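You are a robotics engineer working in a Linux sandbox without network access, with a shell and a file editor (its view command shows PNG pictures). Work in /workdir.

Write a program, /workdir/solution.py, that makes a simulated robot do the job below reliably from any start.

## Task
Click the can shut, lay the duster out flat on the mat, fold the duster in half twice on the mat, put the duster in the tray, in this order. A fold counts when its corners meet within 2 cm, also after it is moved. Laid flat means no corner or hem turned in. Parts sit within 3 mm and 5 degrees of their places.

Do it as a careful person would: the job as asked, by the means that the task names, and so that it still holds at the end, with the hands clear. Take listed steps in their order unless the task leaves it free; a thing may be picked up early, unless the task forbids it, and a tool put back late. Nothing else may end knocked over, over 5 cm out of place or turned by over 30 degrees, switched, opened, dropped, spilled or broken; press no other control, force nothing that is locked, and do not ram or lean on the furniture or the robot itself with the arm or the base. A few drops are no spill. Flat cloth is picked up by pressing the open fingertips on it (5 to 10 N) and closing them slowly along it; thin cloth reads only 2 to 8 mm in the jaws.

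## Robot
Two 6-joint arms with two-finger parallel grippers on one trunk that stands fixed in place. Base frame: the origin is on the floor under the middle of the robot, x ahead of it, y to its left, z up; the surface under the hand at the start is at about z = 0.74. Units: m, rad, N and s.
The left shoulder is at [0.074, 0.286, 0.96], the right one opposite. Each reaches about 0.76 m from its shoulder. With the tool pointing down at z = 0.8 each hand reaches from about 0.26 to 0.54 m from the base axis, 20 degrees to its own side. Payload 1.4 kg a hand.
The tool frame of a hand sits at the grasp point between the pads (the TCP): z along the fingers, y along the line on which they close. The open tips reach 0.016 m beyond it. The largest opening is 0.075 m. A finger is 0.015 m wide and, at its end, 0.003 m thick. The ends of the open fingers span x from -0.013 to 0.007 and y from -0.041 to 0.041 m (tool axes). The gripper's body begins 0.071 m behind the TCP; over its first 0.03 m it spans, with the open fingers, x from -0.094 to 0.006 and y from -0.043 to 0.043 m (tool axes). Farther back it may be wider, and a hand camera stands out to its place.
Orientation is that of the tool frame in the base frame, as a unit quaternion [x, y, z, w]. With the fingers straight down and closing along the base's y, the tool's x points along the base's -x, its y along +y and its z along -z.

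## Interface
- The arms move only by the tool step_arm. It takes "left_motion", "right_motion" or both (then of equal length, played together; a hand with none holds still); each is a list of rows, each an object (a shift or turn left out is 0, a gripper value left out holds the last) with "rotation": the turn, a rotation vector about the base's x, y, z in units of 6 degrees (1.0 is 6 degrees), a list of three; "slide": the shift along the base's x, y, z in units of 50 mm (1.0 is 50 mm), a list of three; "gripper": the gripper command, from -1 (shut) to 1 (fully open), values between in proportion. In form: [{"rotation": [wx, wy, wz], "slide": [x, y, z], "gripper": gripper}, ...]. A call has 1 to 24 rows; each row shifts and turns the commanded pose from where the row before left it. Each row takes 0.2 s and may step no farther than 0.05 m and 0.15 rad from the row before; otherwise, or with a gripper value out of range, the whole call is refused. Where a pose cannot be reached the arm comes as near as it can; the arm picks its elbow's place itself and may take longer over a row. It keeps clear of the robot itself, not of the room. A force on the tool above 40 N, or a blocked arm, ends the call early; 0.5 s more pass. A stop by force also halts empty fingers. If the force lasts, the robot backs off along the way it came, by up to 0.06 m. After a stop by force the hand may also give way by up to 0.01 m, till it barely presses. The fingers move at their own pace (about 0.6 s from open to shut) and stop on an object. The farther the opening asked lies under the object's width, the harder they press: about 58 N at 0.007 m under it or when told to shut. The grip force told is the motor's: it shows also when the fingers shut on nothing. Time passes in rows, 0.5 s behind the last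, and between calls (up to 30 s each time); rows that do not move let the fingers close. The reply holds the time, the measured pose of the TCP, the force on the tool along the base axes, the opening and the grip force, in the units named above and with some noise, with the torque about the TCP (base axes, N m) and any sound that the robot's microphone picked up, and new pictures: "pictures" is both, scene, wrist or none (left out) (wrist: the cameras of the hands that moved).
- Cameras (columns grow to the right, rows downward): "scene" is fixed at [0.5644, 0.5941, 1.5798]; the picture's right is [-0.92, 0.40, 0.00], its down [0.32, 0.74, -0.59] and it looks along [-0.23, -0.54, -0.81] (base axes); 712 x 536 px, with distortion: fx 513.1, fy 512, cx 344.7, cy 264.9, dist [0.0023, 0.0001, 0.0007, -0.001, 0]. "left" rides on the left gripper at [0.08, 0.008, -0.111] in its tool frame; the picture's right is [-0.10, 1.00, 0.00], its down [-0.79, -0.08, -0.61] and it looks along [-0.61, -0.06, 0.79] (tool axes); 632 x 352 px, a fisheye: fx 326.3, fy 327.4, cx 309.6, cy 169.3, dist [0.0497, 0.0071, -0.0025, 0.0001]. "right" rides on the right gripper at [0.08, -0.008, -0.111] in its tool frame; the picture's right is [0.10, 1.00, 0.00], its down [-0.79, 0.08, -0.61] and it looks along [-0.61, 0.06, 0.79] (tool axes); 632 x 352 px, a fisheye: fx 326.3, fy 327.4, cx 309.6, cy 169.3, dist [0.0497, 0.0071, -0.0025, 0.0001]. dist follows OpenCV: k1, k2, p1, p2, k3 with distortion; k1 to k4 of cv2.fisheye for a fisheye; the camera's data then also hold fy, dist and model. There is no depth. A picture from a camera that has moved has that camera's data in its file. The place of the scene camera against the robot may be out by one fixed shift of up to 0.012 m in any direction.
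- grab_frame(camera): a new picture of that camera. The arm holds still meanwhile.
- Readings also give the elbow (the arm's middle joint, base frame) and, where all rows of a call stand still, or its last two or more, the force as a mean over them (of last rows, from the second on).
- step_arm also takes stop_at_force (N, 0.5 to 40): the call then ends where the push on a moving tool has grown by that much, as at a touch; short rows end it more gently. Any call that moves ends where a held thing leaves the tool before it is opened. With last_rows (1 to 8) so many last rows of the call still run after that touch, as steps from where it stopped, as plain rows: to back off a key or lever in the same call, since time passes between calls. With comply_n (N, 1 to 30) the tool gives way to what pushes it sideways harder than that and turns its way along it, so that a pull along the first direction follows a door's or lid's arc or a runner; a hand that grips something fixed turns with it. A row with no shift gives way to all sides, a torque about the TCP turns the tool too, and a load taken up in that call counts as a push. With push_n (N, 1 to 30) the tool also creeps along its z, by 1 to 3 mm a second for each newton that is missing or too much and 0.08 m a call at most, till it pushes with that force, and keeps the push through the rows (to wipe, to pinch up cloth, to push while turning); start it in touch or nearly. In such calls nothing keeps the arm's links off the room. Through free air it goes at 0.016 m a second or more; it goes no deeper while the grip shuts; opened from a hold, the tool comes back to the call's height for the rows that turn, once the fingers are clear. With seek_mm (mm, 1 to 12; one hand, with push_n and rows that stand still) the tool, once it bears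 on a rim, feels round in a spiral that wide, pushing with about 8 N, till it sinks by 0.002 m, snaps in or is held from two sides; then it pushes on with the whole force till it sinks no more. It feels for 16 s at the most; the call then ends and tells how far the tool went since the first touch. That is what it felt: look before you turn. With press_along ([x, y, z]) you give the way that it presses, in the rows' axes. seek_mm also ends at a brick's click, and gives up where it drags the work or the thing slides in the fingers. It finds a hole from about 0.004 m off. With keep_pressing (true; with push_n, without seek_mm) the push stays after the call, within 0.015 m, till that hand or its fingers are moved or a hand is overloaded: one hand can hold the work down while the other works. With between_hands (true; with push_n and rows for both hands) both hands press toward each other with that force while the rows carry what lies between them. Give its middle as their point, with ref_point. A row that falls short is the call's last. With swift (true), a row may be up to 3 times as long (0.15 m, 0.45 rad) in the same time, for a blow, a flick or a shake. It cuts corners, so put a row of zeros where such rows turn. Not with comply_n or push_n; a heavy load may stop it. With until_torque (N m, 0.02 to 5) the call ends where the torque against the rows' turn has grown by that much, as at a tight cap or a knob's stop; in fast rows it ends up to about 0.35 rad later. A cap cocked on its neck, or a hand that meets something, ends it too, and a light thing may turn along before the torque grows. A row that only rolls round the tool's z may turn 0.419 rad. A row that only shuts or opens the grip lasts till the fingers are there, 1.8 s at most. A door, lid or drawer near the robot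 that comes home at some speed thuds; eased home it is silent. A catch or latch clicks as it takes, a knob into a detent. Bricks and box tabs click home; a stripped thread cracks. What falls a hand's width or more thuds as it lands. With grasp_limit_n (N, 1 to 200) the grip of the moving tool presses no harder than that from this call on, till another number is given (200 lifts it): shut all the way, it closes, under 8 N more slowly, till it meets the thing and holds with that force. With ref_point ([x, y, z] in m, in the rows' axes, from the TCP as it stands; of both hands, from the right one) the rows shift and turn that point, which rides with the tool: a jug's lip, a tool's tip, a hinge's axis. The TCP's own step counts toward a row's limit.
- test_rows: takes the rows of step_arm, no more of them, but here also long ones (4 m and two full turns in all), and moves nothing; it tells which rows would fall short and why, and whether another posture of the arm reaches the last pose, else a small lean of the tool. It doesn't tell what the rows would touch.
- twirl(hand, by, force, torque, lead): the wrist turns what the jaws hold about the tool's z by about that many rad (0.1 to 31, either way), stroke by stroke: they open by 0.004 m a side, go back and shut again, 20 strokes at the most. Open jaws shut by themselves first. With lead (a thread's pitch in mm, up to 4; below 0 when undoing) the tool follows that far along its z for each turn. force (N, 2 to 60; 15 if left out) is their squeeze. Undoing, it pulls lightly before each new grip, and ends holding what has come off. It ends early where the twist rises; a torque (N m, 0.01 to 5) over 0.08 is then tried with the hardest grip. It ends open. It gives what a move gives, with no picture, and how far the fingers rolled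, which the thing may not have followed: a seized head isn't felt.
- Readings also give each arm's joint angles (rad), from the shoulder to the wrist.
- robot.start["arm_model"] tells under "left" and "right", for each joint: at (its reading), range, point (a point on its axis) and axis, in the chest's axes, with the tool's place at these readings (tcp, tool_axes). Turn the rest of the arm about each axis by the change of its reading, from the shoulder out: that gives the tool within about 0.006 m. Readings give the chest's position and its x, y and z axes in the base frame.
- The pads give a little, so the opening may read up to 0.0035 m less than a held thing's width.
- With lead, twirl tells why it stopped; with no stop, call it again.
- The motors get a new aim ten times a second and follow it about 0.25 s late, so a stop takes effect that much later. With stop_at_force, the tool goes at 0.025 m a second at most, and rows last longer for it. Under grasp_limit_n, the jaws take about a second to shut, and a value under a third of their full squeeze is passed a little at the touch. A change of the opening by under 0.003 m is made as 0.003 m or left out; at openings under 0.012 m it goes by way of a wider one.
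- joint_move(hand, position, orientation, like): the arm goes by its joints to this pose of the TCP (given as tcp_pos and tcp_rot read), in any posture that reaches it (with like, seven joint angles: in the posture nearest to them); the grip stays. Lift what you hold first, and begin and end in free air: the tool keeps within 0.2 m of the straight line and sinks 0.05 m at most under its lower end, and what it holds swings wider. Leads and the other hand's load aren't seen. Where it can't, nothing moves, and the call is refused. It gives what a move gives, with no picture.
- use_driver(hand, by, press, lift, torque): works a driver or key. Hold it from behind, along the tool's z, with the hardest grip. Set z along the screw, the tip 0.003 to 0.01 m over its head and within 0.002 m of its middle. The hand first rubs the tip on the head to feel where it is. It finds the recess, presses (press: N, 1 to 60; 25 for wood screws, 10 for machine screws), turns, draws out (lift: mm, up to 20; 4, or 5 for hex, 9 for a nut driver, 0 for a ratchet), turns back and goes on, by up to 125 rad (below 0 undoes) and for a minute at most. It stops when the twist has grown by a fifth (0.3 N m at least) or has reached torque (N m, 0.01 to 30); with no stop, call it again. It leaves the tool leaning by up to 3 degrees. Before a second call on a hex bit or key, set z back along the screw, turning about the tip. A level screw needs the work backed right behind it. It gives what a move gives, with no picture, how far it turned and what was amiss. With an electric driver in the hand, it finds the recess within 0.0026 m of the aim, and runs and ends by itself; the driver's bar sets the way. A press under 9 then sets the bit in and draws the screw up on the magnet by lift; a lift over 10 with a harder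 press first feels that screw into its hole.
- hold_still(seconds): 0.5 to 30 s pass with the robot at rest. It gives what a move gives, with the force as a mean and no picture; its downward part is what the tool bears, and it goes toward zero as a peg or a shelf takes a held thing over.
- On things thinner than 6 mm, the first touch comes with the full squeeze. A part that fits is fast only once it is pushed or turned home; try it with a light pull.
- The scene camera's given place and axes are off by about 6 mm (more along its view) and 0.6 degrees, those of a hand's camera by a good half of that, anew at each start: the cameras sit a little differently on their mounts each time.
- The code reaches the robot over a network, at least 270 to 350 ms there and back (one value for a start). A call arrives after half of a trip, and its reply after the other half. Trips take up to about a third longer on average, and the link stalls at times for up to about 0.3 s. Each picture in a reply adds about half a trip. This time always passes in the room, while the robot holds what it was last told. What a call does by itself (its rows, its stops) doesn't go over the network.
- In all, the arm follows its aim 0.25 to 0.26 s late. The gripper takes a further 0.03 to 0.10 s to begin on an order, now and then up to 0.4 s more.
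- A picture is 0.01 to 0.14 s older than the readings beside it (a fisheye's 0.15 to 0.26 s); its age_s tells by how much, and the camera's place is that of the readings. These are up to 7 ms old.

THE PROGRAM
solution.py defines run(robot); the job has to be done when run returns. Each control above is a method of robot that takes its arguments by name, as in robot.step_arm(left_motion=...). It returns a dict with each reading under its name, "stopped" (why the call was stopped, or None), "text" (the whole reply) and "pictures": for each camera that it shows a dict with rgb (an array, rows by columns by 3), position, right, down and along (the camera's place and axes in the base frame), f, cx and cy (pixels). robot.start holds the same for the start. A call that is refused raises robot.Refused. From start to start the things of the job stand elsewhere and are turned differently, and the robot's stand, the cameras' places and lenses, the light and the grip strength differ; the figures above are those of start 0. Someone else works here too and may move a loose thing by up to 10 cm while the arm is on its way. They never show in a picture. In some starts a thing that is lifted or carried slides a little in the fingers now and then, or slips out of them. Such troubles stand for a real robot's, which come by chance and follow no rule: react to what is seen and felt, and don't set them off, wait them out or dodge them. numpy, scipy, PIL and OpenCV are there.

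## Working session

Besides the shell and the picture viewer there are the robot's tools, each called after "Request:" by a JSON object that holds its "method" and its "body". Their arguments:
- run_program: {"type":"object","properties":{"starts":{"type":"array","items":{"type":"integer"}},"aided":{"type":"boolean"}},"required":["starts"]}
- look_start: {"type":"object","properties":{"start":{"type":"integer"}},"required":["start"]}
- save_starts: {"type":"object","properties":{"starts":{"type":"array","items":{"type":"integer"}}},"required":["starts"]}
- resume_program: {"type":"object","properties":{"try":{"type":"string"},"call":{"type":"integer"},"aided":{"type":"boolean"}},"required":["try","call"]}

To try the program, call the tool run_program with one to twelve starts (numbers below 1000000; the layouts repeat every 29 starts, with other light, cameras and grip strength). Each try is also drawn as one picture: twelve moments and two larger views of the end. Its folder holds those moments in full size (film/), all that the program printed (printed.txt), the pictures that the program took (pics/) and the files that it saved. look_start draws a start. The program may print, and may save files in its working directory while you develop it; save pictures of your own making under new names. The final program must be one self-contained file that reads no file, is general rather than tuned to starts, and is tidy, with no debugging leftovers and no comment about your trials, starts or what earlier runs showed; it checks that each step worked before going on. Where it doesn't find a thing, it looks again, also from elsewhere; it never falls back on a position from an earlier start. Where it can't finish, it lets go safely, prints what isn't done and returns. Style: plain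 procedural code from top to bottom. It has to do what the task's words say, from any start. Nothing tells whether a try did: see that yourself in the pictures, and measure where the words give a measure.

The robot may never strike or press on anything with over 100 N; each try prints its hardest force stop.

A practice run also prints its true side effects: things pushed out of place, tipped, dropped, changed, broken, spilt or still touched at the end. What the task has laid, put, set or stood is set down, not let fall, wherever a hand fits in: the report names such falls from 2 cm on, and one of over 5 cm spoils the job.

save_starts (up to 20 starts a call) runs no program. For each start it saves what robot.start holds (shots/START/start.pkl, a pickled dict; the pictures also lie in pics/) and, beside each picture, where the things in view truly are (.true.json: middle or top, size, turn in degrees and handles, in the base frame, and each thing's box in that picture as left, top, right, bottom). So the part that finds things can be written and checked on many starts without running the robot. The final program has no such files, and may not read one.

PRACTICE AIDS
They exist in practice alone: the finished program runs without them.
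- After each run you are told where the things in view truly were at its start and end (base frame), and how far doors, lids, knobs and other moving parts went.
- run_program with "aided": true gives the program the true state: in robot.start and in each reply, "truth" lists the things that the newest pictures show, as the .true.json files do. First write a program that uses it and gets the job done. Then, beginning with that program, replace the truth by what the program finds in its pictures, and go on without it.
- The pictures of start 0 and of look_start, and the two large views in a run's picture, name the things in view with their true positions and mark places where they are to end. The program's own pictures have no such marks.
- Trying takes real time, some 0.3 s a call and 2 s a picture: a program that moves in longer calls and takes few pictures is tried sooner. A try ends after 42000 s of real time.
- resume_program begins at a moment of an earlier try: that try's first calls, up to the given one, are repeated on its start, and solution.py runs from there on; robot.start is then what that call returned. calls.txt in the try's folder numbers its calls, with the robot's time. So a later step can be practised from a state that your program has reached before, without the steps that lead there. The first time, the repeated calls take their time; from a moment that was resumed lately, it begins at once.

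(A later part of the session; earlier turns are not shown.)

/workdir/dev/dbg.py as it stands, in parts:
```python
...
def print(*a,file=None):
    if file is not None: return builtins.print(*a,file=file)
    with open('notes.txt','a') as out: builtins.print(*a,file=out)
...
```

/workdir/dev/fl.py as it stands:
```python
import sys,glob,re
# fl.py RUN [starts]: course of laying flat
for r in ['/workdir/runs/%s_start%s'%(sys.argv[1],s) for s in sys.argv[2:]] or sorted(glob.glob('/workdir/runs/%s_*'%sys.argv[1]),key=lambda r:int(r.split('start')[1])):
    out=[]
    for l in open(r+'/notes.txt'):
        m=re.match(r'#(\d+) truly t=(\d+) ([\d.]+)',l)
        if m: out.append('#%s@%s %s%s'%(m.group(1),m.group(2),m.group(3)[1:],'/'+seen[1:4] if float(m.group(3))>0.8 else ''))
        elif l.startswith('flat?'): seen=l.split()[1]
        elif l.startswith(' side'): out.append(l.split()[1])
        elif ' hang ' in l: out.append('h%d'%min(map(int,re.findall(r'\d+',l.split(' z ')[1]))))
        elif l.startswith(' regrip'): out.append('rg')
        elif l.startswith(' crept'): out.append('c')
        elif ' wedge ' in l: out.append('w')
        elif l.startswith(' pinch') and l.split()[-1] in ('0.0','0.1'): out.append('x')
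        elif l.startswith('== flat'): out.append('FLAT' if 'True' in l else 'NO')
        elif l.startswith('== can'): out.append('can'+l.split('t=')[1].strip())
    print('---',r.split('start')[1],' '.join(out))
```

Request:
{"method": "run_program", "body": {"starts": [121,122,123,124,125,126,127,128,129,130,131,132], "aided": true}}

```text
start 121: the program ran to its end; ended at 1856 s after 841 calls; force stops 0; side effects: none; picture: runs/116_start121/film.png
truly, at the start (base frame, m): wax can middle [0.385, -0.018, 0.759], turned 49.0 degrees; wax can lid middle [0.328, -0.136, 0.746], turned 102.0 degrees; duster middle [0.566, -0.032, 0.761], its own corners [[0.52, 0.029, 0.741], [0.477, -0.042, 0.762], [0.624, -0.02, 0.742], [0.635, 0.037, 0.754]], 22% lying open; mat top [0.46, 0.205, 0.74], turned -90.0 degrees; tray top [0.529, 0.399, 0.744], turned -69.0 degrees; crayon middle [0.371, -0.261, 0.748], turned -20.0 degrees; tray middle [0.529, 0.399, 0.755], turned -69.0 degrees
truly, at the end (base frame, m): wax can middle [0.382, -0.02, 0.759], turned 49.0 degrees; wax can lid middle [0.382, -0.02, 0.777], turned 119.0 degrees; duster middle [0.421, 0.17, 0.746], its own corners [[0.345, 0.097, 0.747], [0.353, 0.104, 0.76], [0.352, 0.123, 0.761], [0.359, 0.092, 0.742]], 27% lying open; mat top [0.46, 0.205, 0.74], turned -90.0 degrees; tray top [0.502, 0.515, 0.744], turned -92.0 degrees; crayon middle [0.371, -0.261, 0.748], turned -20.0 degrees; blue shorts middle [0.475, -0.525, 0.766], its own corners (two of the hem, then the upper outer ends) [[0.503, -0.448, 0.741], [0.511, -0.625, 0.741], [0.47, -0.514, 0.761], [0.5, -0.505, 0.768]], the middle of its top edge [0.515, -0.454, 0.765], 21% lying open; tray middle [0.502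, 0.515, 0.755], turned -92.0 degrees

start 122: the program ran to its end; ended at 1059 s after 491 calls; force stops 0; side effects: none; picture: runs/116_start122/film.png
truly, at the start (base frame, m): wax can middle [0.288, -0.099, 0.759], turned 99.0 degrees; wax can lid middle [0.339, -0.221, 0.746], turned 3.0 degrees; duster middle [0.506, -0.135, 0.758], its own corners [[0.462, -0.106, 0.741], [0.407, -0.158, 0.755], [0.55, -0.11, 0.746], [0.536, -0.039, 0.743]], 23% lying open; mat top [0.41, 0.155, 0.74], turned -90.0 degrees; tray top [0.474, 0.404, 0.744], turned -83.0 degrees; crayon middle [0.322, -0.311, 0.748], turned -20.0 degrees; tray middle [0.474, 0.404, 0.755], turned -83.0 degrees
truly, at the end (base frame, m): wax can middle [0.286, -0.099, 0.759], turned 99.0 degrees; wax can lid middle [0.286, -0.099, 0.777], turned 25.0 degrees; duster middle [0.487, 0.389, 0.749], its own corners [[0.455, 0.314, 0.767], [0.457, 0.297, 0.763], [0.457, 0.292, 0.752], [0.46, 0.296, 0.749]], 26% lying open; mat top [0.41, 0.155, 0.74], turned -90.0 degrees; tray top [0.478, 0.403, 0.744], turned -84.0 degrees; crayon middle [0.322, -0.311, 0.748], turned -20.0 degrees; blue shorts middle [0.425, -0.575, 0.766], its own corners (two of the hem, then the upper outer ends) [[0.453, -0.498, 0.741], [0.461, -0.675, 0.741], [0.421, -0.564, 0.761], [0.45, -0.554, 0.768]], the middle of its top edge [0.466, -0.503, 0.765], 21% lying open; tray middle [0.478, 0.403, 0.755], turned -84.0 degrees

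start 123: the program ran to its end; ended at 1703 s after 788 calls; force stops 0; side effects: none; picture: runs/116_start123/film.png
truly, at the start (base frame, m): wax can middle [0.273, -0.023, 0.759], turned -54.0 degrees; wax can lid middle [0.28, -0.162, 0.746], turned -143.0 degrees; duster middle [0.476, 0.008, 0.759], its own corners [[0.417, 0.015, 0.741], [0.408, -0.077, 0.75], [0.525, 0.047, 0.741], [0.432, 0.1, 0.742]], 26% lying open; mat top [0.36, 0.205, 0.74], turned -90.0 degrees; tray top [0.446, 0.475, 0.744], turned -106.0 degrees; crayon middle [0.271, -0.261, 0.748], turned -20.0 degrees; tray middle [0.446, 0.475, 0.755], turned -106.0 degrees
truly, at the end (base frame, m): wax can middle [0.273, -0.024, 0.759], turned -55.0 degrees; wax can lid middle [0.273, -0.024, 0.777], turned -124.0 degrees; duster middle [0.397, 0.157, 0.745], its own corners [[0.326, 0.092, 0.762], [0.325, 0.076, 0.753], [0.324, 0.099, 0.746], [0.332, 0.096, 0.744]], 28% lying open; mat top [0.36, 0.205, 0.74], turned -90.0 degrees; tray top [0.453, 0.522, 0.744], turned -92.0 degrees; crayon middle [0.271, -0.261, 0.748], turned -20.0 degrees; blue shorts middle [0.375, -0.525, 0.766], its own corners (two of the hem, then the upper outer ends) [[0.403, -0.448, 0.741], [0.411, -0.625, 0.741], [0.37, -0.514, 0.761], [0.4, -0.505, 0.768]], the middle of its top edge [0.415, -0.454, 0.765], 21% lying open; tray middle [0.453, 0.522, 0.755], turned -92.0 degrees

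start 124: the program ran to its end; ended at 1538 s after 689 calls; force stops 0; side effects: none; picture: runs/116_start124/film.png
truly, at the start (base frame, m): wax can middle [0.249, -0.092, 0.759], turned 94.0 degrees; wax can lid middle [0.342, -0.175, 0.746], turned -155.0 degrees; duster middle [0.476, -0.07, 0.758], its own corners [[0.427, -0.064, 0.741], [0.396, -0.137, 0.756], [0.512, -0.035, 0.741], [0.474, 0.039, 0.743]], 24% lying open; mat top [0.41, 0.155, 0.74], turned -90.0 degrees; tray top [0.421, 0.405, 0.744], turned -70.0 degrees; crayon middle [0.322, -0.311, 0.748], turned -20.0 degrees; tray middle [0.421, 0.405, 0.755], turned -70.0 degrees; blue shorts middle [0.425, -0.575, 0.766], its own corners (two of the hem, then the upper outer ends) [[0.453, -0.498, 0.741], [0.461, -0.675, 0.741], [0.421, -0.564, 0.761], [0.45, -0.554, 0.768]], the middle of its top edge [0.466, -0.503, 0.765], 21% lying open
truly, at the end (base frame, m): wax can middle [0.252, -0.09, 0.759], turned 96.0 degrees; wax can lid middle [0.252, -0.09, 0.777], turned -142.0 degrees; duster middle [0.397, 0.158, 0.743], its own corners [[0.541, 0.006, 0.741], [0.531, 0.292, 0.761], [0.249, 0.303, 0.743], [0.252, 0.021, 0.741]], 95% lying open; mat top [0.41, 0.155, 0.74], turned -90.0 degrees; tray top [0.416, 0.473, 0.744], turned -90.0 degrees; crayon middle [0.322, -0.311, 0.748], turned -20.0 degrees; tray middle [0.416, 0.473, 0.755], turned -90.0 degrees; blue shorts middle [0.425, -0.575, 0.766], its own corners (two of the hem, then the upper outer ends) [[0.453, -0.498, 0.741], [0.461, -0.675, 0.741], [0.421, -0.564, 0.761], [0.45, -0.554, 0.768]], the middle of its top edge [0.466, -0.503, 0.765], 21% lying open

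start 125: the program ran to its end; ended at 1603 s after 697 calls; force stops 1, the hardest at 40 N; side effects: none; picture: runs/116_start125/film.png
truly, at the start (base frame, m): wax can middle [0.284, -0.077, 0.759], turned -150.0 degrees; wax can lid middle [0.306, -0.19, 0.746], turned 112.0 degrees; duster middle [0.526, -0.128, 0.76], its own corners [[0.459, -0.054, 0.741], [0.436, -0.139, 0.758], [0.61, -0.125, 0.741], [0.548, -0.051, 0.741]], 24% lying open; mat top [0.41, 0.155, 0.74], turned -90.0 degrees; tray top [0.449, 0.411, 0.744], turned -73.0 degrees; crayon middle [0.322, -0.311, 0.748], turned -20.0 degrees; blue shorts middle [0.425, -0.575, 0.766], its own corners (two of the hem, then the upper outer ends) [[0.453, -0.498, 0.741], [0.461, -0.675, 0.741], [0.421, -0.564, 0.761], [0.45, -0.554, 0.768]], the middle of its top edge [0.466, -0.503, 0.765], 21% lying open; tray middle [0.449, 0.411, 0.755], turned -73.0 degrees
truly, at the end (base frame, m): wax can middle [0.284, -0.076, 0.759], turned -150.0 degrees; wax can lid middle [0.284, -0.076, 0.777], turned 131.0 degrees; duster middle [0.417, 0.16, 0.746], its own corners [[0.271, 0.283, 0.746], [0.537, 0.237, 0.741], [0.553, 0.028, 0.741], [0.28, 0.108, 0.741]], 70% lying open; mat top [0.41, 0.155, 0.74], turned -90.0 degrees; tray top [0.446, 0.473, 0.744], turned -90.0 degrees; crayon middle [0.322, -0.311, 0.748], turned -20.0 degrees; tray middle [0.446, 0.473, 0.755], turned -90.0 degrees; blue shorts middle [0.425, -0.575, 0.766], its own corners (two of the hem, then the upper outer ends) [[0.453, -0.498, 0.741], [0.461, -0.675, 0.741], [0.421, -0.564, 0.761], [0.45, -0.554, 0.768]], the middle of its top edge [0.466, -0.503, 0.765], 21% lying open

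start 126: the program ran to its end; ended at 1626 s after 756 calls; force stops 0; side effects: none; picture: runs/116_start126/film.png
truly, at the start (base frame, m): wax can middle [0.336, -0.135, 0.759], turned 102.0 degrees; wax can lid middle [0.3, -0.307, 0.746], turned -125.0 degrees; duster middle [0.487, -0.166, 0.758], its own corners [[0.424, -0.162, 0.741], [0.414, -0.243, 0.75], [0.514, -0.113, 0.742], [0.447, -0.08, 0.741]], 25% lying open; mat top [0.41, 0.055, 0.74], turned -90.0 degrees; tray top [0.367, 0.279, 0.744], turned -93.0 degrees; crayon middle [0.321, -0.411, 0.748], turned -20.0 degrees; tray middle [0.367, 0.279, 0.755], turned -93.0 degrees
truly, at the end (base frame, m): wax can middle [0.338, -0.164, 0.759], turned 103.0 degrees; wax can lid middle [0.338, -0.164, 0.777], turned -92.0 degrees; duster middle [0.37, 0.379, 0.751], its own corners [[0.313, 0.297, 0.745], [0.303, 0.326, 0.749], [0.318, 0.297, 0.756], [0.308, 0.297, 0.748]], 25% lying open; mat top [0.41, 0.055, 0.74], turned -90.0 degrees; tray top [0.37, 0.373, 0.744], turned -91.0 degrees; crayon middle [0.321, -0.411, 0.748], turned -20.0 degrees; tray middle [0.37, 0.373, 0.755], turned -91.0 degrees; blue shorts middle [0.425, -0.675, 0.766], its own corners (two of the hem, then the upper outer ends) [[0.453, -0.598, 0.741], [0.461, -0.775, 0.741], [0.42, -0.664, 0.761], [0.45, -0.655, 0.768]], the middle of its top edge [0.465, -0.604, 0.765], 21% lying open

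start 127: the program ran to its end; ended at 1819 s after 854 calls; force stops 0; side effects: none; picture: runs/116_start127/film.png
truly, at the start (base frame, m): wax can middle [0.387, -0.15, 0.759], turned 86.0 degrees; wax can lid middle [0.495, -0.271, 0.746], turned -38.0 degrees; duster middle [0.513, -0.088, 0.757], its own corners [[0.421, -0.098, 0.741], [0.456, -0.155, 0.756], [0.541, -0.003, 0.741], [0.478, -0.008, 0.741]], 22% lying open; mat top [0.46, 0.105, 0.74], turned -90.0 degrees; tray top [0.502, 0.306, 0.744], turned -107.0 degrees; crayon middle [0.371, -0.361, 0.748], turned -20.0 degrees; tray middle [0.502, 0.306, 0.755], turned -107.0 degrees
truly, at the end (base frame, m): wax can middle [0.387, -0.15, 0.759], turned 86.0 degrees; wax can lid middle [0.387, -0.15, 0.777], turned -15.0 degrees; duster middle [0.386, 0.078, 0.748], its own corners [[0.419, -0.021, 0.744], [0.362, 0.019, 0.755], [0.296, 0.253, 0.745], [0.548, 0.137, 0.754]], 59% lying open; mat top [0.46, 0.105, 0.74], turned -90.0 degrees; tray top [0.506, 0.423, 0.744], turned -91.0 degrees; crayon middle [0.371, -0.361, 0.748], turned -20.0 degrees; tray middle [0.506, 0.423, 0.755], turned -91.0 degrees; blue shorts middle [0.475, -0.625, 0.766], its own corners (two of the hem, then the upper outer ends) [[0.503, -0.548, 0.741], [0.511, -0.725, 0.741], [0.47, -0.614, 0.761], [0.5, -0.605, 0.768]], the middle of its top edge [0.515, -0.554, 0.765], 21% lying open

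start 128: the program ran to its end; ended at 1569 s after 741 calls; force stops 0; side effects: none; picture: runs/116_start128/film.png
truly, at the start (base frame, m): wax can middle [0.394, -0.357, 0.759], turned -124.0 degrees; wax can lid middle [0.324, -0.249, 0.746], turned -170.0 degrees; duster middle [0.512, -0.221, 0.758], its own corners [[0.452, -0.207, 0.741], [0.44, -0.294, 0.755], [0.557, -0.185, 0.743], [0.491, -0.111, 0.744]], 25% lying open; mat top [0.46, 0.005, 0.74], turned -90.0 degrees; tray top [0.453, 0.266, 0.744], turned -116.0 degrees; crayon middle [0.371, -0.461, 0.748], turned -20.0 degrees; tray middle [0.453, 0.266, 0.755], turned -116.0 degrees
truly, at the end (base frame, m): wax can middle [0.402, -0.354, 0.759], turned -125.0 degrees; wax can lid middle [0.402, -0.354, 0.777], turned -179.0 degrees; duster middle [0.44, -0.033, 0.747], its own corners [[0.368, -0.103, 0.754], [0.37, -0.087, 0.757], [0.361, -0.094, 0.741], [0.354, -0.078, 0.741]], 26% lying open; mat top [0.46, 0.005, 0.74], turned -90.0 degrees; tray top [0.457, 0.323, 0.744], turned -91.0 degrees; crayon middle [0.371, -0.461, 0.748], turned -20.0 degrees; tray middle [0.457, 0.323, 0.755], turned -91.0 degrees

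start 129: the program ran to its end; ended at 630 s after 295 calls; force stops 0; side effects: none; picture: runs/116_start129/film.png
truly, at the start (base frame, m): wax can middle [0.354, -0.148, 0.759], turned -106.0 degrees; wax can lid middle [0.325, -0.293, 0.746], turned -52.0 degrees; duster middle [0.471, -0.238, 0.759], its own corners [[0.422, -0.215, 0.741], [0.381, -0.291, 0.749], [0.518, -0.222, 0.741], [0.518, -0.137, 0.743]], 24% lying open; mat top [0.41, 0.055, 0.74], turned -90.0 degrees; tray top [0.463, 0.308, 0.744], turned -73.0 degrees; crayon middle [0.321, -0.411, 0.748], turned -20.0 degrees; tray middle [0.463, 0.308, 0.755], turned -73.0 degrees; blue shorts middle [0.425, -0.675, 0.766], its own corners (two of the hem, then the upper outer ends) [[0.453, -0.598, 0.741], [0.461, -0.775, 0.741], [0.42, -0.664, 0.761], [0.45, -0.655, 0.768]], the middle of its top edge [0.465, -0.604, 0.765], 21% lying open
truly, at the end (base frame, m): wax can middle [0.357, -0.166, 0.759], turned -106.0 degrees; wax can lid middle [0.357, -0.166, 0.777], turned -37.0 degrees; duster middle [0.462, 0.3, 0.749], its own corners [[0.436, 0.204, 0.755], [0.431, 0.206, 0.749], [0.43, 0.207, 0.745], [0.431, 0.214, 0.756]], 26% lying open; mat top [0.41, 0.055, 0.74], turned -90.0 degrees; tray top [0.462, 0.305, 0.744], turned -74.0 degrees; crayon middle [0.321, -0.411, 0.748], turned -20.0 degrees; tray middle [0.462, 0.305, 0.755], turned -74.0 degrees; blue shorts middle [0.425, -0.675, 0.766], its own corners (two of the hem, then the upper outer ends) [[0.453, -0.598, 0.741], [0.461, -0.775, 0.741], [0.42, -0.664, 0.761], [0.45, -0.655, 0.768]], the middle of its top edge [0.465, -0.604, 0.765], 21% lying open

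start 130: the program ran to its end; ended at 1767 s after 849 calls; force stops 0; side effects: none; picture: runs/116_start130/film.png
truly, at the start (base frame, m): wax can middle [0.288, -0.114, 0.759], turned -30.0 degrees; wax can lid middle [0.381, -0.11, 0.746], turned -24.0 degrees; duster middle [0.557, -0.148, 0.761], its own corners [[0.466, -0.124, 0.741], [0.483, -0.217, 0.752], [0.633, -0.094, 0.741], [0.585, -0.048, 0.758]], 22% lying open; mat top [0.46, 0.105, 0.74], turned -90.0 degrees; tray top [0.396, 0.301, 0.744], turned -91.0 degrees; crayon middle [0.371, -0.361, 0.748], turned -20.0 degrees; tray middle [0.396, 0.301, 0.755], turned -91.0 degrees
truly, at the end (base frame, m): wax can middle [0.29, -0.113, 0.759], turned -30.0 degrees; wax can lid middle [0.29, -0.113, 0.777], turned -31.0 degrees; duster middle [0.402, 0.29, 0.75], its own corners [[0.365, 0.209, 0.769], [0.369, 0.201, 0.751], [0.364, 0.199, 0.753], [0.369, 0.2, 0.758]], 25% lying open; mat top [0.46, 0.105, 0.74], turned -90.0 degrees; tray top [0.396, 0.3, 0.744], turned -91.0 degrees; crayon middle [0.371, -0.361, 0.748], turned -20.0 degrees; tray middle [0.396, 0.3, 0.755], turned -91.0 degrees; blue shorts middle [0.475, -0.625, 0.766], its own corners (two of the hem, then the upper outer ends) [[0.503, -0.548, 0.741], [0.511, -0.725, 0.741], [0.47, -0.614, 0.761], [0.5, -0.605, 0.768]], the middle of its top edge [0.515, -0.554, 0.765], 21% lying open

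start 131: the program ran to its end; ended at 788 s after 365 calls; force stops 0; side effects: none; picture: runs/116_start131/film.png
truly, at the start (base frame, m): wax can middle [0.212, -0.103, 0.759], turned 34.0 degrees; wax can lid middle [0.344, -0.216, 0.746], turned -109.0 degrees; duster middle [0.517, -0.18, 0.759], its own corners [[0.463, -0.181, 0.741], [0.438, -0.257, 0.751], [0.563, -0.149, 0.741], [0.533, -0.083, 0.746]], 25% lying open; mat top [0.41, 0.105, 0.74], turned -90.0 degrees; tray top [0.363, 0.381, 0.744], turned -71.0 degrees; crayon middle [0.321, -0.361, 0.748], turned -20.0 degrees; tray middle [0.363, 0.381, 0.755], turned -71.0 degrees
truly, at the end (base frame, m): wax can middle [0.219, -0.116, 0.759], turned 33.0 degrees; wax can lid middle [0.219, -0.116, 0.777], turned -88.0 degrees; duster middle [0.353, 0.385, 0.748], its own corners [[0.327, 0.294, 0.763], [0.322, 0.291, 0.745], [0.322, 0.289, 0.752], [0.33, 0.289, 0.754]], 27% lying open; mat top [0.41, 0.105, 0.74], turned -90.0 degrees; tray top [0.359, 0.386, 0.744], turned -72.0 degrees; crayon middle [0.321, -0.361, 0.748], turned -20.0 degrees; tray middle [0.359, 0.386, 0.755], turned -72.0 degrees; blue shorts middle [0.425, -0.625, 0.766], its own corners (two of the hem, then the upper outer ends) [[0.453, -0.548, 0.741], [0.461, -0.725, 0.741], [0.42, -0.614, 0.761], [0.45, -0.605, 0.768]], the middle of its top edge [0.465, -0.554, 0.765], 21% lying open

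start 132: the program ran to its end; ended at 1507 s after 743 calls; force stops 0; side effects: none; picture: runs/116_start132/film.png
truly, at the start (base frame, m): wax can middle [0.38, -0.133, 0.759], turned 4.0 degrees; wax can lid middle [0.343, -0.285, 0.746], turned 61.0 degrees; duster middle [0.525, -0.232, 0.756], its own corners [[0.46, -0.195, 0.741], [0.428, -0.286, 0.751], [0.578, -0.216, 0.741], [0.534, -0.131, 0.741]], 29% lying open; mat top [0.46, 0.055, 0.74], turned -90.0 degrees; tray top [0.555, 0.282, 0.744], turned -115.0 degrees; crayon middle [0.371, -0.411, 0.748], turned -20.0 degrees; tray middle [0.555, 0.282, 0.755], turned -115.0 degrees
truly, at the end (base frame, m): wax can middle [0.382, -0.164, 0.759], turned 5.0 degrees; wax can lid middle [0.382, -0.164, 0.777], turned 77.0 degrees; duster middle [0.401, 0.055, 0.743], its own corners [[0.336, 0.211, 0.741], [0.341, 0.196, 0.741], [0.352, -0.1, 0.741], [0.337, -0.074, 0.756]], 52% lying open; mat top [0.46, 0.055, 0.74], turned -90.0 degrees; tray top [0.51, 0.372, 0.744], turned -91.0 degrees; crayon middle [0.371, -0.411, 0.748], turned -20.0 degrees; tray middle [0.51, 0.372, 0.755], turned -91.0 degrees; blue shorts middle [0.475, -0.675, 0.766], its own corners (two of the hem, then the upper outer ends) [[0.503, -0.598, 0.741], [0.511, -0.775, 0.741], [0.47, -0.664, 0.761], [0.5, -0.655, 0.768]], the middle of its top edge [0.515, -0.604, 0.765], 21% lying open
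```

```bash
cd /workdir/dev; python3 rel.py 116
```

```text
--- 121 
  flat t=427|mr-0/0:0|ml2/-4:-9|L -10,4,1 g1|R -7,4,-1 g12|st[301,137,298,144]|o7.9|sq[164,148]|twice 11/15 (-8,6,-1 -8,5,10 2,11,9) g21|twice 13/15 (-9,6,-1 -8,5,8 -3,13,7) g20|
  flat t=1013|mr6/-15:3|mr9/-14:3|ml1/1:-7|L 2,1,15 g1|R 0,7,5 g16|st[303,125,307,143]|o4.0|sq[149,168]|twice 19/20 (-6,5,3 9,-8,0 3,6,11) g21 e58|twice 19/19 (-6,5,2 8,-8,0 2,6,9) g21 e83|
  flat t=1526|mr4/-8:-3|ml6/-4:6|L -10,-3,0 g2|R -12,3,7 g5|st[294,140,311,143]|o2.5|st[277,142,300,139]|o3.2|st[280,142,303,143]|o9.0|sq[167,149]|twice 31/37 (-14,5,7 -4,15,22 -5,31,20) g40 e822|twice 31/37 (-14,5,5 -6,12,18 -7,31,19) g40 e460|Not done: fold 
--- 122 
  flat t=280|mr3/-5:-2|ml-3/1:-8|L 6,-10,21 g1|R -6,8,7 g10|st[297,139,292,143]|o2.8|st[298,142,292,130]|o4.3|sq[153,156]|twice 22/22 (-6,10,4 6,-9,2 0,10,10) g22 e156|twice 22/23 (-6,9,2 6,-9,0 -4,11,8) g40 e482|
  flat t=804|mr0/-6:-3|ml3/6:7|L -10,1,4 g4|R -8,-1,0 g1|st[292,140,296,146]|o7.4|sq[150,150]|twice 21/27 (-6,-2,2 -5,0,14 1,18,20) g15|sq[150,150]|o4.3|scoop 21/28|rim 22/26|sq[152,150]|trayl 22/26 (-3,-3,3 -3,1,13 -3,19,18) g15|home 22/26|The job is done
--- 123 
  flat t=559|mr4/-1:1|ml-1/-3:-5|L -7,-4,0 g6|R -12,0,6 g4|st[293,140,293,143]|o7.6|sq[148,153]|twice 16/20 (-12,2,7 -6,7,13 -2,15,14) g20|twice 17/22 (-12,2,5 -6,6,11 -2,16,15) g24|
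  flat t=1495|mr-1/-3:2|ml3/-9:-5|L -5,-2,4 g7|R -5,-5,3 g1|st[297,143,289,137]|o4.2|sq[161,153]|twice 23/25 (-8,4,2 -6,-19,13 -5,-4,17) g17|twice 23/24 (-8,3,2 -7,-20,9 -6,-4,18) g18|Not done: fold 
--- 124 
  flat t=315|mr-3/-34:-34|mr2/-18:-18|ml3/4:4|L -12,3,-3 g3|R 12,2,5 g9|st[300,137,290,143]|o6.7|sq[167,151]|twice 16/18 (9,-3,4 8,-4,12 16,1,10) g15|sq[167,152]|o3.7|scoop 16/18|rim 19/20|sq[166,146]|trayl 20/21 (10,0,4 15,6,8 18,9,8) g21|
  flat t=1018|mr-4/4:-6|ml1/-3:-5|L -4,13,5 g2|R -27,20,-1 g34|
  flat False t=1534|Not done: lay t
--- 125 
  flat False t=1590|Not done: lay t
--- 126 
  flat t=334|mr-0/-1:1|ml-3/-0:-2|L -8,-1,6 g2|R -5,0,3 g1|st[303,140,290,142]|o3.8|sq[163,152]|twice 26/26 (-6,0,3 3,-4,2 20,-2,7) g25|twice 18/18 (-6,0,3 2,-4,2 12,-2,6) g13|sq[161,152]|o3.5|scoop 17/17|rim 19/19|sq[159,149]|trayl 17/17 (-1,-2,2 11,1,2 15,4,6) g19|
  flat t=1346|mr-2/7:3|ml-0/1:-3|L -7,5,3 g3|R -7,5,6 g6|st[294,139,297,147]|o8.8|sq[161,150]|twice 26/28 (-8,5,2 2,0,14 6,26,9) g29 e109|twice 26/26 (-9,4,2 1,-2,11 3,24,8) g11 e76|sq[159,149]|o3.5|scoop 26/26|rim 24/25|sq[153,161]|trayl 32/33 (-5,0,3 5,0,11 -10,29,4) g40 e467|Not done: fold 
--- 127 
  flat t=1270|mr-6/-24:-28|mr2/-10:-14|ml3/-1:-4|L -8,4,-2 g5|R -12,1,0 g4|st[306,117,307,137]|sq[144,306]|
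  flat False t=1816|Not done: lay t
--- 128 
  flat t=456|mr-0/-1:-0|ml4/-4:1|L -12,1,0 g1|R -11,0,-1 g2|st[301,138,305,143]|o4.3|sq[166,151]|twice 59/59 (-12,1,1 -12,-8,6 41,19,3) g40 e271|twice 26/26 (-12,2,1 -12,-7,3 -19,18,4) g40 e370|
  flat t=1259|mr-1/1:-6|ml2/0:5|L -9,3,2 g0|R -5,8,9 g12|st[301,141,297,144]|o2.7|st[304,140,315,137]|o3.2|st[293,142,297,137]|o3.1|sq[171,153]|twice 24/28 (-7,14,0 7,-6,15 13,6,16) g23 e23|twice 29/32 (-7,16,0 7,-10,13 9,6,16) g24|Not done: fold 
--- 129 
  flat t=389|mr-2/-1:-2|ml-1/-1:0|L -5,0,2 g2|R 3,3,6 g5|st[301,140,292,137]|o8.2|sq[156,153]|twice 14/17 (1,3,3 2,0,10 10,11,10) g14 e97|sq[157,154]|o3.8|scoop 13/16|rim 9/11|sq[155,153]|trayl 11/12 (0,-1,4 4,-5,9 2,6,11) g13|home 11/13|The job is done
--- 130 
  flat t=423|mr3/-27:-20|mr4/-5:4|ml2/-2:-2|L -11,-3,-2 g5|R -3,0,0 g0|st[295,141,289,141]|o7.0|sq[154,150]|twice 14/17 (-3,0,1 1,0,12 10,7,10) g16|twice 12/15 (-4,0,1 0,1,12 7,6,10) g17|
  flat t=1522|mr-1/-1:0|ml5/-7:1|L -6,-2,4 g4 e5|R -9,0,1 g3|st[292,141,290,135]|o6.2|sq[151,153]|twice 16/25 (-10,2,2 5,-4,16 5,8,22) g15|sq[151,153]|o3.6|scoop 16/24|rim 9/20|sq[152,149]|trayl 8/19 (-6,-2,1 1,-1,8 -4,6,18) g9|home 10/20|The job is done
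--- 131 
  flat t=507|mr-2/8:3|mr1/8:3|ml2/-9:-3|L -3,-1,2 g0|R -5,0,12 g1|st[303,145,299,142]|o5.7|sq[154,156]|twice 7/14 (-5,0,4 1,-5,8 2,-1,14) g11|sq[154,156]|o3.7|scoop 10/15|rim 10/19|sq[151,152]|trayl 8/19 (-1,-1,7 7,-5,10 6,1,18) g11|home 8/18|The job is done
--- 132 
  flat t=342|mr4/-2:-0|ml3/-4:-4|L -12,-3,7 g2|R -5,2,0 g3|st[296,136,283,141]|o7.2|sq[212,147]|
  flat t=862|mr-2/4:2|ml5/-6:3|L -12,-4,0 g6|R -14,2,0 g4|st[291,142,292,137]|o7.0|sq[157,149]|twice 17/20 (-13,2,5 -10,4,16 1,12,16) g16|sq[157,150]|o3.5|scoop 23/24|rim 24/25|sq[158,152]|trayl 22/24 (-7,-3,5 1,-1,15 11,11,14) g19|
  flat t=1394|mr-6/-17:-25|mr4/10:3|ml2/-4:-2|L -5,15,0 g5|R -15,26,15 g36 e18|Not done: fold 
```

```bash
cd /workdir/dev; python3 fl.py 116
```

```text
--- 121 can143 #1@176 .22 c h9 w #4@349 .91/.90 s #5@374 .97/.93 s #6@401 .94/.91 s #7@427 .98/.95 #8@427 .98/.95 FLAT #26@655 .26 h7 h7 rg h7 w #31@942 .91/.88 s #32@966 .92/.88 e3 #33@985 .91/.87 s #34@1013 .97/.93 #35@1013 .97/.93 FLAT #55@1259 .27 h18 h18 rg c h5 w #60@1497 .96/.92 s #61@1526 .97/.94 #62@1526 .97/.94 FLAT
--- 122 can81 #1@110 .23 c h6 w #4@280 .98/.95 #5@280 .98/.95 FLAT #26@550 .26 h19 h17 rg c h5 w #31@778 .95/.94 s #32@804 .99/.97 #33@804 .99/.97 FLAT
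--- 123 can80 #1@107 .26 c h8 w #4@265 .89/.85 s #5@292 .87/.84 e1 #6@315 .87/.84 N #7@407 .89/.85 s #8@432 .84/.80 L #10@559 .98/.94 #11@559 .98/.94 FLAT #29@767 .27 h10 h8 rg c h5 w #34@996 .72 R #36@1078 .59 h16 h15 rg c h7 h7 rg c h8 w #43@1397 .94/.91 s #44@1421 .98/.94 s #45@1446 .96/.93 s #46@1470 .97/.93 s #47@1495 .97/.93 FLAT
--- 124 can119 #1@150 .24 c h6 w #4@315 .97/.94 #5@315 .97/.94 FLAT x #32@612 .27 x h10 rg c h11 w #36@826 .90/.87 s #37@850 .91/.88 e0 #38@878 .92/.90 s #39@903 .91/.88 N #40@994 .94/.92 s #41@1018 .97/.94 #42@1018 .97/.94 FLAT #50@1114 .52 x h19 h19 rg c h8 w #55@1368 .92/.89 s #56@1394 .97/.92 e2 #57@1418 .95/.91 s #58@1444 .91/.88 N NO
--- 125 can75 #1@105 .24 c h10 h9 rg c h11 w #6@355 .84/.82 s #7@380 .88/.86 e0e1 #8@427 .88/.85 N #9@530 .87/.86 s #10@556 .89/.86 e1 #11@580 .87/.85 L #13@689 .85/.81 s #14@712 .86/.82 e2 #15@732 .84/.81 R #17@851 .84/.83 s #18@877 .87/.85 e1 #19@898 .85/.84 N #20@983 .85/.83 s #21@1009 .89/.87 e1 #22@1032 .87/.85 L #24@1152 .85/.81 s #25@1177 .87/.85 e2 #26@1197 .86/.83 R #28@1317 .86/.84 s #29@1341 .90/.89 e1 #30@1363 .89/.87 s #31@1386 .88/.86 N #32@1480 .88/.86 s #33@1504 .90/.88 e1 #34@1526 .88/.86 L NO
--- 126 can73 #1@122 .25 c h9 w #4@309 .92/.89 s #5@334 .98/.95 #6@334 .98/.95 FLAT #31@613 .27 h25 rg c h5 w #35@804 .58 N #36@808 .58 h7 rg c h22 h21 rg c h11 h9 rg h13 w #44@1248 .91/.89 s #45@1272 .95/.92 e0 #46@1299 .94/.92 s #47@1324 .95/.92 s #48@1346 .97/.93 FLAT
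--- 127 can74 #1@104 .22 h21 h20 rg c h17 h16 rg c h13 h13 rg c h9 w #10@485 .38 c h8 h7 rg h10 w #15@722 .42 c h9 rg c h12 h12 rg c h15 h15 rg c h0 #22@1052 .30 c h6 w #25@1199 .97/.95 s #26@1225 .92/.91 e2 #27@1245 .91/.90 s #28@1270 .95/.93 #29@1270 .95/.93 FLAT #41@1409 .48 h13 h14 rg c h14 h14 rg c h18 h18 rg c h16 w NO
--- 128 can190 #1@218 .25 c h8 w #4@368 .93/.88 s #5@391 .95/.90 e0 #6@410 .94/.89 s #7@432 .96/.92 s #8@456 .96/.93 FLAT x #27@674 .27 h18 h17 rg c h7 w #32@895 .90/.85 s #33@918 .91/.87 e1 #34@938 .89/.85 N #35@1032 .95/.91 s #36@1056 .96/.92 e1 #37@1077 .94/.91 s #38@1100 .95/.92 e1 #39@1121 .94/.91 NO #40@1210 .89/.86 e1 #41@1233 .93/.90 s #42@1259 .00/.96 #43@1259 .00/.96 FLAT x
--- 129 can159 #1@204 .24 c h7 x w #4@366 .94/.91 s #5@389 .98/.95 #6@389 .98/.95 FLAT
--- 130 can83 #1@109 .22 c h13 h11 rg c h10 w #6@400 .97/.93 s #7@423 .99/.96 #8@423 .99/.96 FLAT #28@664 .27 h10 h9 rg c h11 h9 rg c h16 h14 rg c h21 h16 rg c #37@1035 .21 c h15 w #40@1176 .70 N #41@1247 .70 L #43@1344 .76 L #45@1447 .92/.88 s #46@1473 .96/.93 s #47@1497 .96/.93 s #48@1522 .97/.93 #49@1522 .97/.93 FLAT
--- 131 can77 #1@127 .25 c h7 w #4@284 .83/.80 s #5@306 .90/.87 e2 #6@327 .89/.87 s #7@351 .93/.90 e2 #8@371 .93/.91 NO #9@456 .99/.97 s #10@483 .97/.94 s #11@507 .97/.94 #12@507 .97/.94 FLAT
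--- 132 can80 #1@126 .29 c h9 x w #4@297 .95/.91 s #5@320 .96/.92 s #6@342 .99/.95 #7@342 .99/.95 FLAT #23@505 .31 h10 h10 rg h13 h12 rg c h11 w #30@796 .93/.90 s #31@818 .93/.90 e3 #32@836 .92/.89 s #33@862 .97/.93 #34@862 .97/.93 FLAT #58@1084 .26 h24 rg h4 w #62@1323 .91/.89 s #63@1346 .95/.92 s #64@1369 .96/.94 s #65@1394 .97/.94 #66@1394 .97/.94 FLAT
```

```bash
cd /workdir/dev; cat ed2.py; python3 ed2.py 116 twice 5 121 122 123 126 130; python3 -c "
import cv2; print(cv2.imread('/workdir/tmp/a.png').shape)"
```

```text
import sys
exec(open('pk.py').read().split("if __name__")[0]); DBG=[]
F=[f for run in sys.argv[1].split(',') for f in files(run,sys.argv[2],sys.argv[4:])]; cols=int(sys.argv[3]); W=1260//cols
ims=[];errs=[]
for f in F:
    v,c,tip,inward=load(f); lev=0.012 if 'tray' in f else 0.007 if 'twice' in f else 0.003
    near=c[np.linalg.norm(c[:,:2]-tip,axis=1)<0.12]; P=on_plane(v,project(v,near),lev)
    t,gap=layer_gap(v,tip,inward,lev)
    true=np.linalg.norm(near[:,None,:2]-near[None,:,:2],axis=2).max()*1000 if len(near) else 99; got=gap*1000; errs.append((round(true),round(np.linalg.norm(near[:,None]-near[None],axis=2).max()*1000) if len(near) else 99,round(got),DBG[4]))
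    grid,log,top,lines,_,tips=DBG; im=np.clip(np.exp(log)[...,::-1],0,255).astype(np.uint8); im[lines]=im[lines]*0.75
    if len(top): im[top]=im[top]*0.85+35
    Q=lambda p:tuple(int(x) for x in ((p-grid[0,0])/0.0005)[::-1]); im=im.copy()
    for p in P: cv2.circle(im,Q(p),3,(0,0,255),-1)
    for p in tips: cv2.circle(im,Q(p),6,(255,0,0),2)
    im=cv2.resize(im[::-1,::-1][20:-20,20:-20],(W,W),interpolation=cv2.INTER_AREA).copy(); cv2.putText(im,'%s:%s %.0f/%.0f'%(f.split('start')[1].split('/')[0],f.split('/p')[-1][1:3],got,true),(2,11),0,.4,(255,255,255),1); ims.append(im)
print(*[('%d/%d:%d e%d'%e).replace(' e0','').replace(' ','') for e in sorted(errs)])
tile(ims,cols)
12/15:22 13/15:17 13/15:20 15/17:16 16/21:20 16/26:15 17/22:24 18/18:14 19/19:21e79 20/20:21e58 22/23:21e151 22/24:40e471 22/28:15 23/24:18 23/26:17 26/26:10e69 26/26:25 27/28:29e104 31/37:40e826 32/37:40e543
(1008, 1260, 3)
```

View /workdir/tmp/a.png

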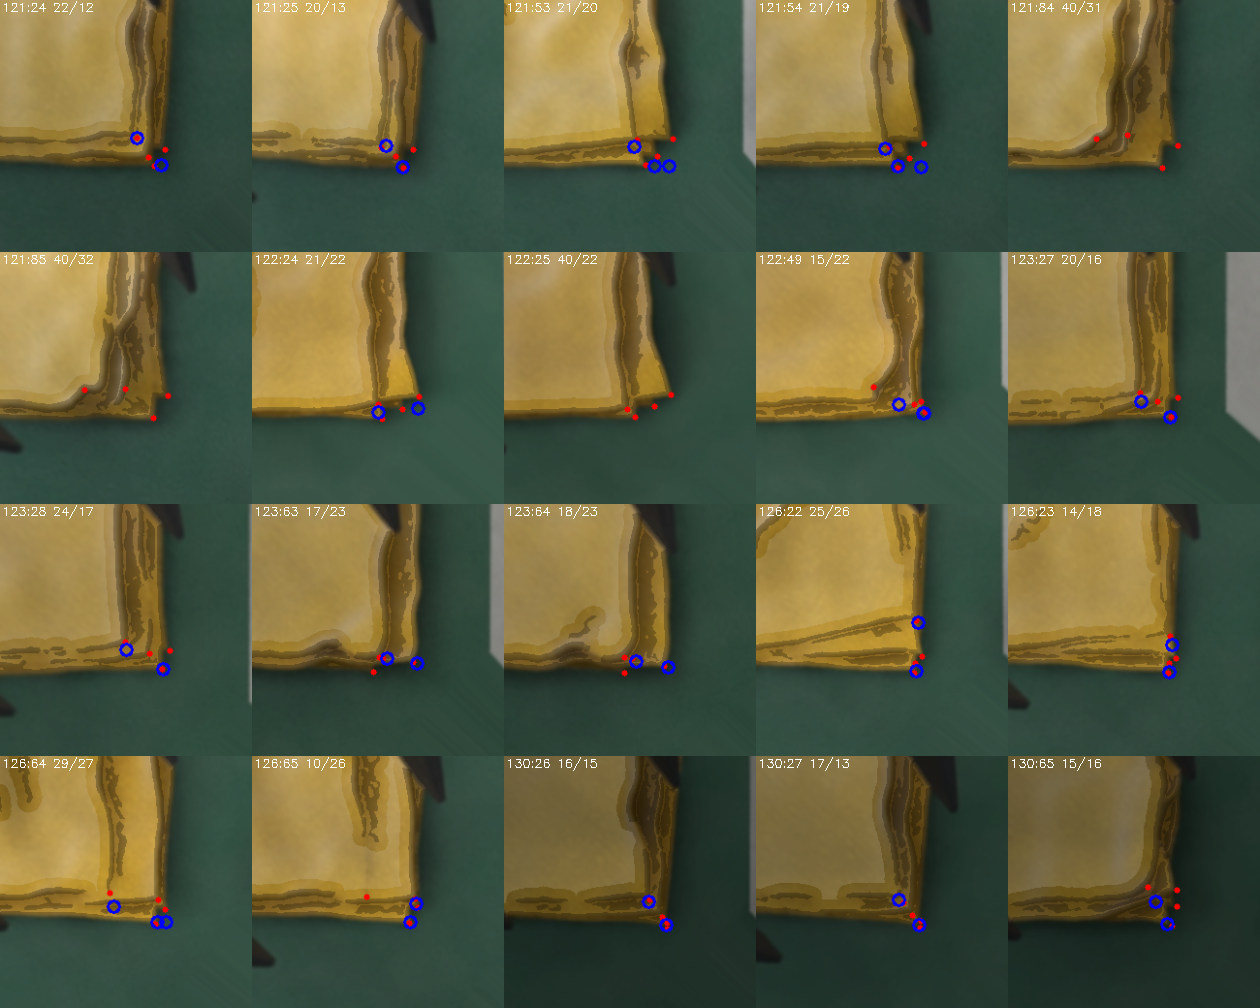

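```bash
cd /workdir/dev; grep -A1 '^def' fold_mid.py fold_two.py fold_old.py | grep -v '^--' | cut -c1-190 | grep '"""' | sort -u -k2 | head -50; for i in $(seq 18 53); do echo "e$i: $(wc -l < e$i.py) $(grep -o -E 'scoop|take_[a-z]+|pinch|push_n=[0-9a-z]+|fold_[a-z]+|stow|swift|grasp_limit' e$i.py | sort -u | tr '\n' ' ')"; done; ls old
```

```text
fold_mid.py-    """Carry both hands, kept level, through these stops, each a way ahead of the start and a height."""
fold_mid.py-    """Lay the hanging duster's lower half on the mat, then bring the held corners back onto its corners."""
fold_mid.py-    """Look at an end of the folded duster from above; gives its right and left corners, seen from outside, or None."""
fold_two.py-    """Poses of both hands facing each other along a hem; with a tilt below 0 the rear fingers are the lower ones."""
fold_mid.py-    """Poses of both hands side by side, turned toward each other; close together they lean apart."""
fold_mid.py-    """Scoop up the open end of the folded duster, let it hang, and draw it into the tray."""
fold_old.py-    """Take all four corners together, let the duster hang, and draw it along the tray's diagonal."""
fold_mid.py-    """Take the left hand through these stops, each a way from the start and a height."""
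fold_mid.py-    """Take the strip's near end by its middle and carry it over onto the far end."""
fold_two.py-    """Take the strip's near end in both hands and carry it over onto the far end."""
fold_mid.py-    """The corner of the lower layer on this hand's side, or None."""
fold_two.py-    """The outermost square corner near a spot that opens about this way, or None."""
fold_mid.py-    """The outline's tips toward near right, far right, far left and near left, and the share of their quadrangle that it fills."""
fold_mid.py-    """With one finger on the mat before a hem and one on the cloth, push every layer up between the two."""
fold_two.py-    """With one finger on the mat before a hem and one on the cloth, push up every layer toward the second and lift them."""
e18: 15 take_tip 
e19: 31 pinch 
e20: 8 fold_again stow 
e21: 17 
e22: 12 push_n=n 
e23: 33 pinch 
e24: 10 pinch 
e25: 5 fold_again stow 
e26: 20 scoop 
e27: 10 fold_again fold_once stow 
e28: 8 fold_again stow 
e29: 8 fold_again fold_once stow 
e30: 7 stow 
e31: 16 fold_again fold_once stow 
e32: 21 take_one take_two 
e33: 15 fold_again fold_once stow 
e34: 41 pinch swift take_end take_hem take_neighbour take_one 
e35: 16 fold_again fold_once stow 
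e36: 29 scoop 
e37: 23 push_n=f 
e38: 31 push_n=force scoop 
e39: 19 
e40: 24 
e41: 4 
e42: 34 fold_again scoop 
e43: 54 fold_again pinch scoop 
e44: 4 
e45: 7 fold_again stow 
e46: 6 stow 
e47: 2 
e48: 8 fold_and fold_once stow 
e49: 20 push_n=9 scoop stow 
e50: 23 pinch push_n=9 scoop stow 
e51: 2 
e52: 13 take_two 
e53: 4 
cloth.py
core.py
fold.py
see.py
things.py
```

```bash
cd /workdir/dev; cat e22.py e23.py e24.py; echo ------; cat e43.py | cut -c1-220; echo; cat e54.py; cat callat.sh
```

```text
def pat(hand,xy,R,width=0.0,n=4):
    move({hand:(above(xy,0.045),R)},0.03,{hand:width},rest=1)
    lower({hand:(above(xy,0.02),R)})
    grip([hand],[width]*8,push_n=n,press_along=[0,0,-1]); print('z',height(hand)); pairs('pressed')
    move({hand:(above(aim(hand)[0],0.06),R)},0.012,rest=1,pictures='wrist'); pairs('after')
def run(robot):
    restore(robot,'040_start5')
    R=aim('left')[1]
    pat('left',np.array([0.358,0.236]),R)
    pat('left',np.array([0.348,0.246]),R)
    pat('left',np.array([0.372,0.222]),R)
    park(); pairs('done')
def close(centre,level,face,toe,span=0.12,spread=32):
    return {hand: reaching(hand, above(centre + side * span / 2 * direction(face + 90), level),
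                           rot(-side * np.radians(spread) * np.r_[direction(face), 0]) @ tool(face - side * min(toe,135 if side>0 else 110)))
            for hand, side in SIDE.items()}
def run(robot):
    restore(robot,'038_start5')
    c=true_corners(); face=heading(c[3]-c[2]); a=(c[1,:2]+c[2,:2])/2
    R = facing("left", a, face - 45, flips=(0,))[1]
    a = min(corners_in(hover("left", a, R, 0.07), a, 0.1), key=lambda c: length(c["tip"] - a))
    pinch("left", a["tip"] + 0.004 * direction(face - 45), R)
    away = rot(-np.radians(30) * np.r_[direction(face), 0])
    move({"left": easiest("left", above(pose("left")[0][:2], 0.02), (away @ tool(face, pitch) for pitch in (0, -10, -20)))}, rest=2)
    spot = pose("left")[0][:2] + 0.13 * direction(face - 90)
    R = posed("right", above(spot, 0), face)[1]
    b = min(corners_in(hover("right", spot, R, 0.07, 0.04), spot, 0.1), key=lambda c: length(c["tip"] - spot))
    pinch("right", b["tip"] + 0.005 * direction(b["inward"]), posed("right", above(spot, 0), b["inward"] - 20)[1], 0.04)
    pairs('B')
    m=(pose("left")[0] + pose("right")[0])[:2] / 2; f=direction(face)
    def go(p,level,toe,**o):
        g=close(p,level,face,toe); print('  margins',[round(margin(h,*g[h]),2) for h in HANDS]); move(g,0.02,**o)
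    go(m-0.02*f,0.06,20); go(m-0.045*f,0.12,20); go(m+0.01*f,0.125,30,rest=2,pictures='wrist'); c=pairs('pulled')
    tips={}
    for hand,v in views().items():
        k=[k for k in corners_in(v,m+0.17*f,0.15) if abs(wrap(k['inward']-face+135*SIDE[hand]))<30 and 60<k['angle']<125]
        print(hand,[(q['tip'],q['hems']) for q in k])
    D=(c[0,:2]+c[3,:2])/2; face=heading(D-pose('left')[0][:2]); f=direction(face); n=direction(face+90)
    spot=D+0.004*direction(face-135); e=spot-0.06*n
    go(e-0.13*f,0.125,90); go(e-0.09*f,0.115,135,rest=1,pictures='wrist'); pairs('turned')
    go(e-0.03*f,0.065,135); go(e,0.025,135,rest=1)
    settle({'left':above(spot,0.014),'right':above(spot-0.11*n,0.014)},0.004,2); grip(HANDS,[0],pictures='wrist'); pairs('over')
    release('right'); park(['right'])
    move({'left':posed('left',above(spot,0.015),face-135)},0.01,rest=1); settle({'left':above(spot,0.008)}); grip(['left'],[0],pictures='wrist'); pairs('left over')
    release('left'); grip(['left'],[0.05],pictures='wrist'); park(); pairs('done'); keep()
def run(robot):
    restore(robot,'038_start5')
    four,fill=four_corners(look(),S['mat'][:2],0.26,-60); t=np.array([k['tip'] for k in four])
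    f=heading(t[3]+t[2]-t[0]-t[1]); m=t.mean(0); hand='left'; R=tool(f-90); d=direction(f); print(m,f); pairs('start')
    hover(hand,m,R,0.07,OPEN); pinch(hand,m,R,OPEN); robot.grab_frame(camera='left'); pairs('pinched')
    def go(p,level,yaw=f-90,**o): move({hand:posed(hand,above(p,level),yaw)},0.02,**o)
    go(m,0.1,rest=1,pictures='wrist'); go(m,0.19,rest=3,pictures='wrist'); pairs('hang')
    for a,level in ((0.06,0.16),(0.06,0.125),(0.02,0.085),(-0.05,0.04),(-0.08,0.012)):
        go(m+a*d,level,**({'pictures':'wrist','rest':1} if level in (0.085,0.012) else {}))
    pairs('laid'); release(hand); grip([hand],[0.05],pictures='wrist'); park(); pairs('done'); keep()
------
V={}; LIMIT=9999; ROUNDS=1
def setup(): pass
def peek(tag, spot):
    hover("left", spot, posed("left", above(spot, 0.1), 0)[1], 0.1, OPEN); film("left", tag); return pairs(tag)
def iron(hand, pin, outward, yaw, reach=0.072, lift=0.002):
    way = direction(outward)
    upright = posed(hand, above(pin, 0), yaw, most=40)[1]
    R = tilted(upright, way, 4)
    if stand({hand: (above(pin, 0.012), R)}, 0):
        grip([hand], [0] * 13, **PRESS)
        p = aim(hand)[0]; Q = aim(hand)[1]
        gaps = np.linspace(0, reach, 9)[1:]
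        play({hand: [(p + np.r_[g / 2 * way, 0.002 * g / reach], tilted(Q, way, -V["untilt"] * g / reach)) for g in gaps] + [None]}, {hand: list(gaps)}, **PRESS)
        film(hand, "iron")
    shift([hand], 0.06 * UP, 0.02)
def fold_again(right, left, attempt):
    hand, face = "left", heading(left - right)
    (d, c), (b, a) = find_end(left, face + 180, face - 90), find_end(right, face, face - 90)
    inward, onward = heading(a - b) - 90, heading(d - c) - 90
    W = V["w"]
    if not scoop(hand, a + V["at"] * (b - a), inward, inward - 90, 2, W):
        return False
    start = pose(hand)[0][:2]
    end = d + (start - a) @ unit(b - a) * unit(c - d)
    way, far = unit(end - start), length(end - start)
    if not lift_clear(hand, way, inward - 90, a + 0.025 * direction(inward - 45)):
        return False
    carry(hand, start, way, onward - 90, [(0.11, 0.07), (far - 0.1, 0.055), (far - W - 0.01, 0.022)])
    settle({hand: (above(end - (W - 0.006) * way, 0.014), aim(hand)[1])}, 0.003, 2)
    film(hand, "coming"); pairs("coming")
    grip([hand], [0.02, 0.03, 0.03, 0.03]); film(hand, "open")
    shift([hand], np.r_[V["stroke"] * way, 0.0], 0.01); shift([hand], 0.05 * UP)
    mid = d + 0.05 * direction(onward - 135)
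    peek("released", mid)
    for s in (0.06, 0.018, 0.12):
        iron(hand, d + s * unit(c - d) - 0.072 * way, onward, onward - 90)
        peek("ironed", mid)
    inward = onward - 135
    R = posed(hand, above(d, 0), inward)[1]
    stand({hand: (above(d - 0.025 * direction(inward), 0.0), R)}, 0.03)
    lower(hand, above(d - 0.025 * direction(inward), 0.0), R); film(hand, "fence")
    shift([hand], np.r_[0.035 * direction(inward), 0], 0.005, rest=2); film(hand, "fence")
    shift([hand], np.r_[-0.03 * direction(inward), 0.01], 0.01)
    peek("fenced", mid)
    stand({hand: (above(d + 0.012 * direction(inward), 0.01), R)}, 0.07)
    pinch(hand, d + 0.012 * direction(inward), R, 0.07); film(hand, "pinched"); pairs("pinched")
    carry(hand, d, direction(inward), inward, [(0.04, 0.06)]); film(hand, "lifted"); pairs("lifted")
    carry(hand, d, direction(inward), inward, [(0.012, 0.008)]); release([hand])
    peek("back", mid)
def run(robot):
    restore(robot, "080_start%d" % startno()); V.update(w=0.045, at=0.42, stroke=0.02, untilt=2)
    ends = find_strip()
    fold_again(*ends, 0)
    find_square()

V={"back":-0.012}; LIMIT=9999; ROUNDS=1
def setup(): pass
def run(robot):
    restore(robot, "112_start%d" % startno()); print("==",fold_once(four_corners(find_duster()[0])[0]))
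#!/bin/bash
awk -v t=$2 '$2>=t-3 && $2<=t+3' /workdir/runs/$1/calls.txt | tr '\n' ';'; echo
```

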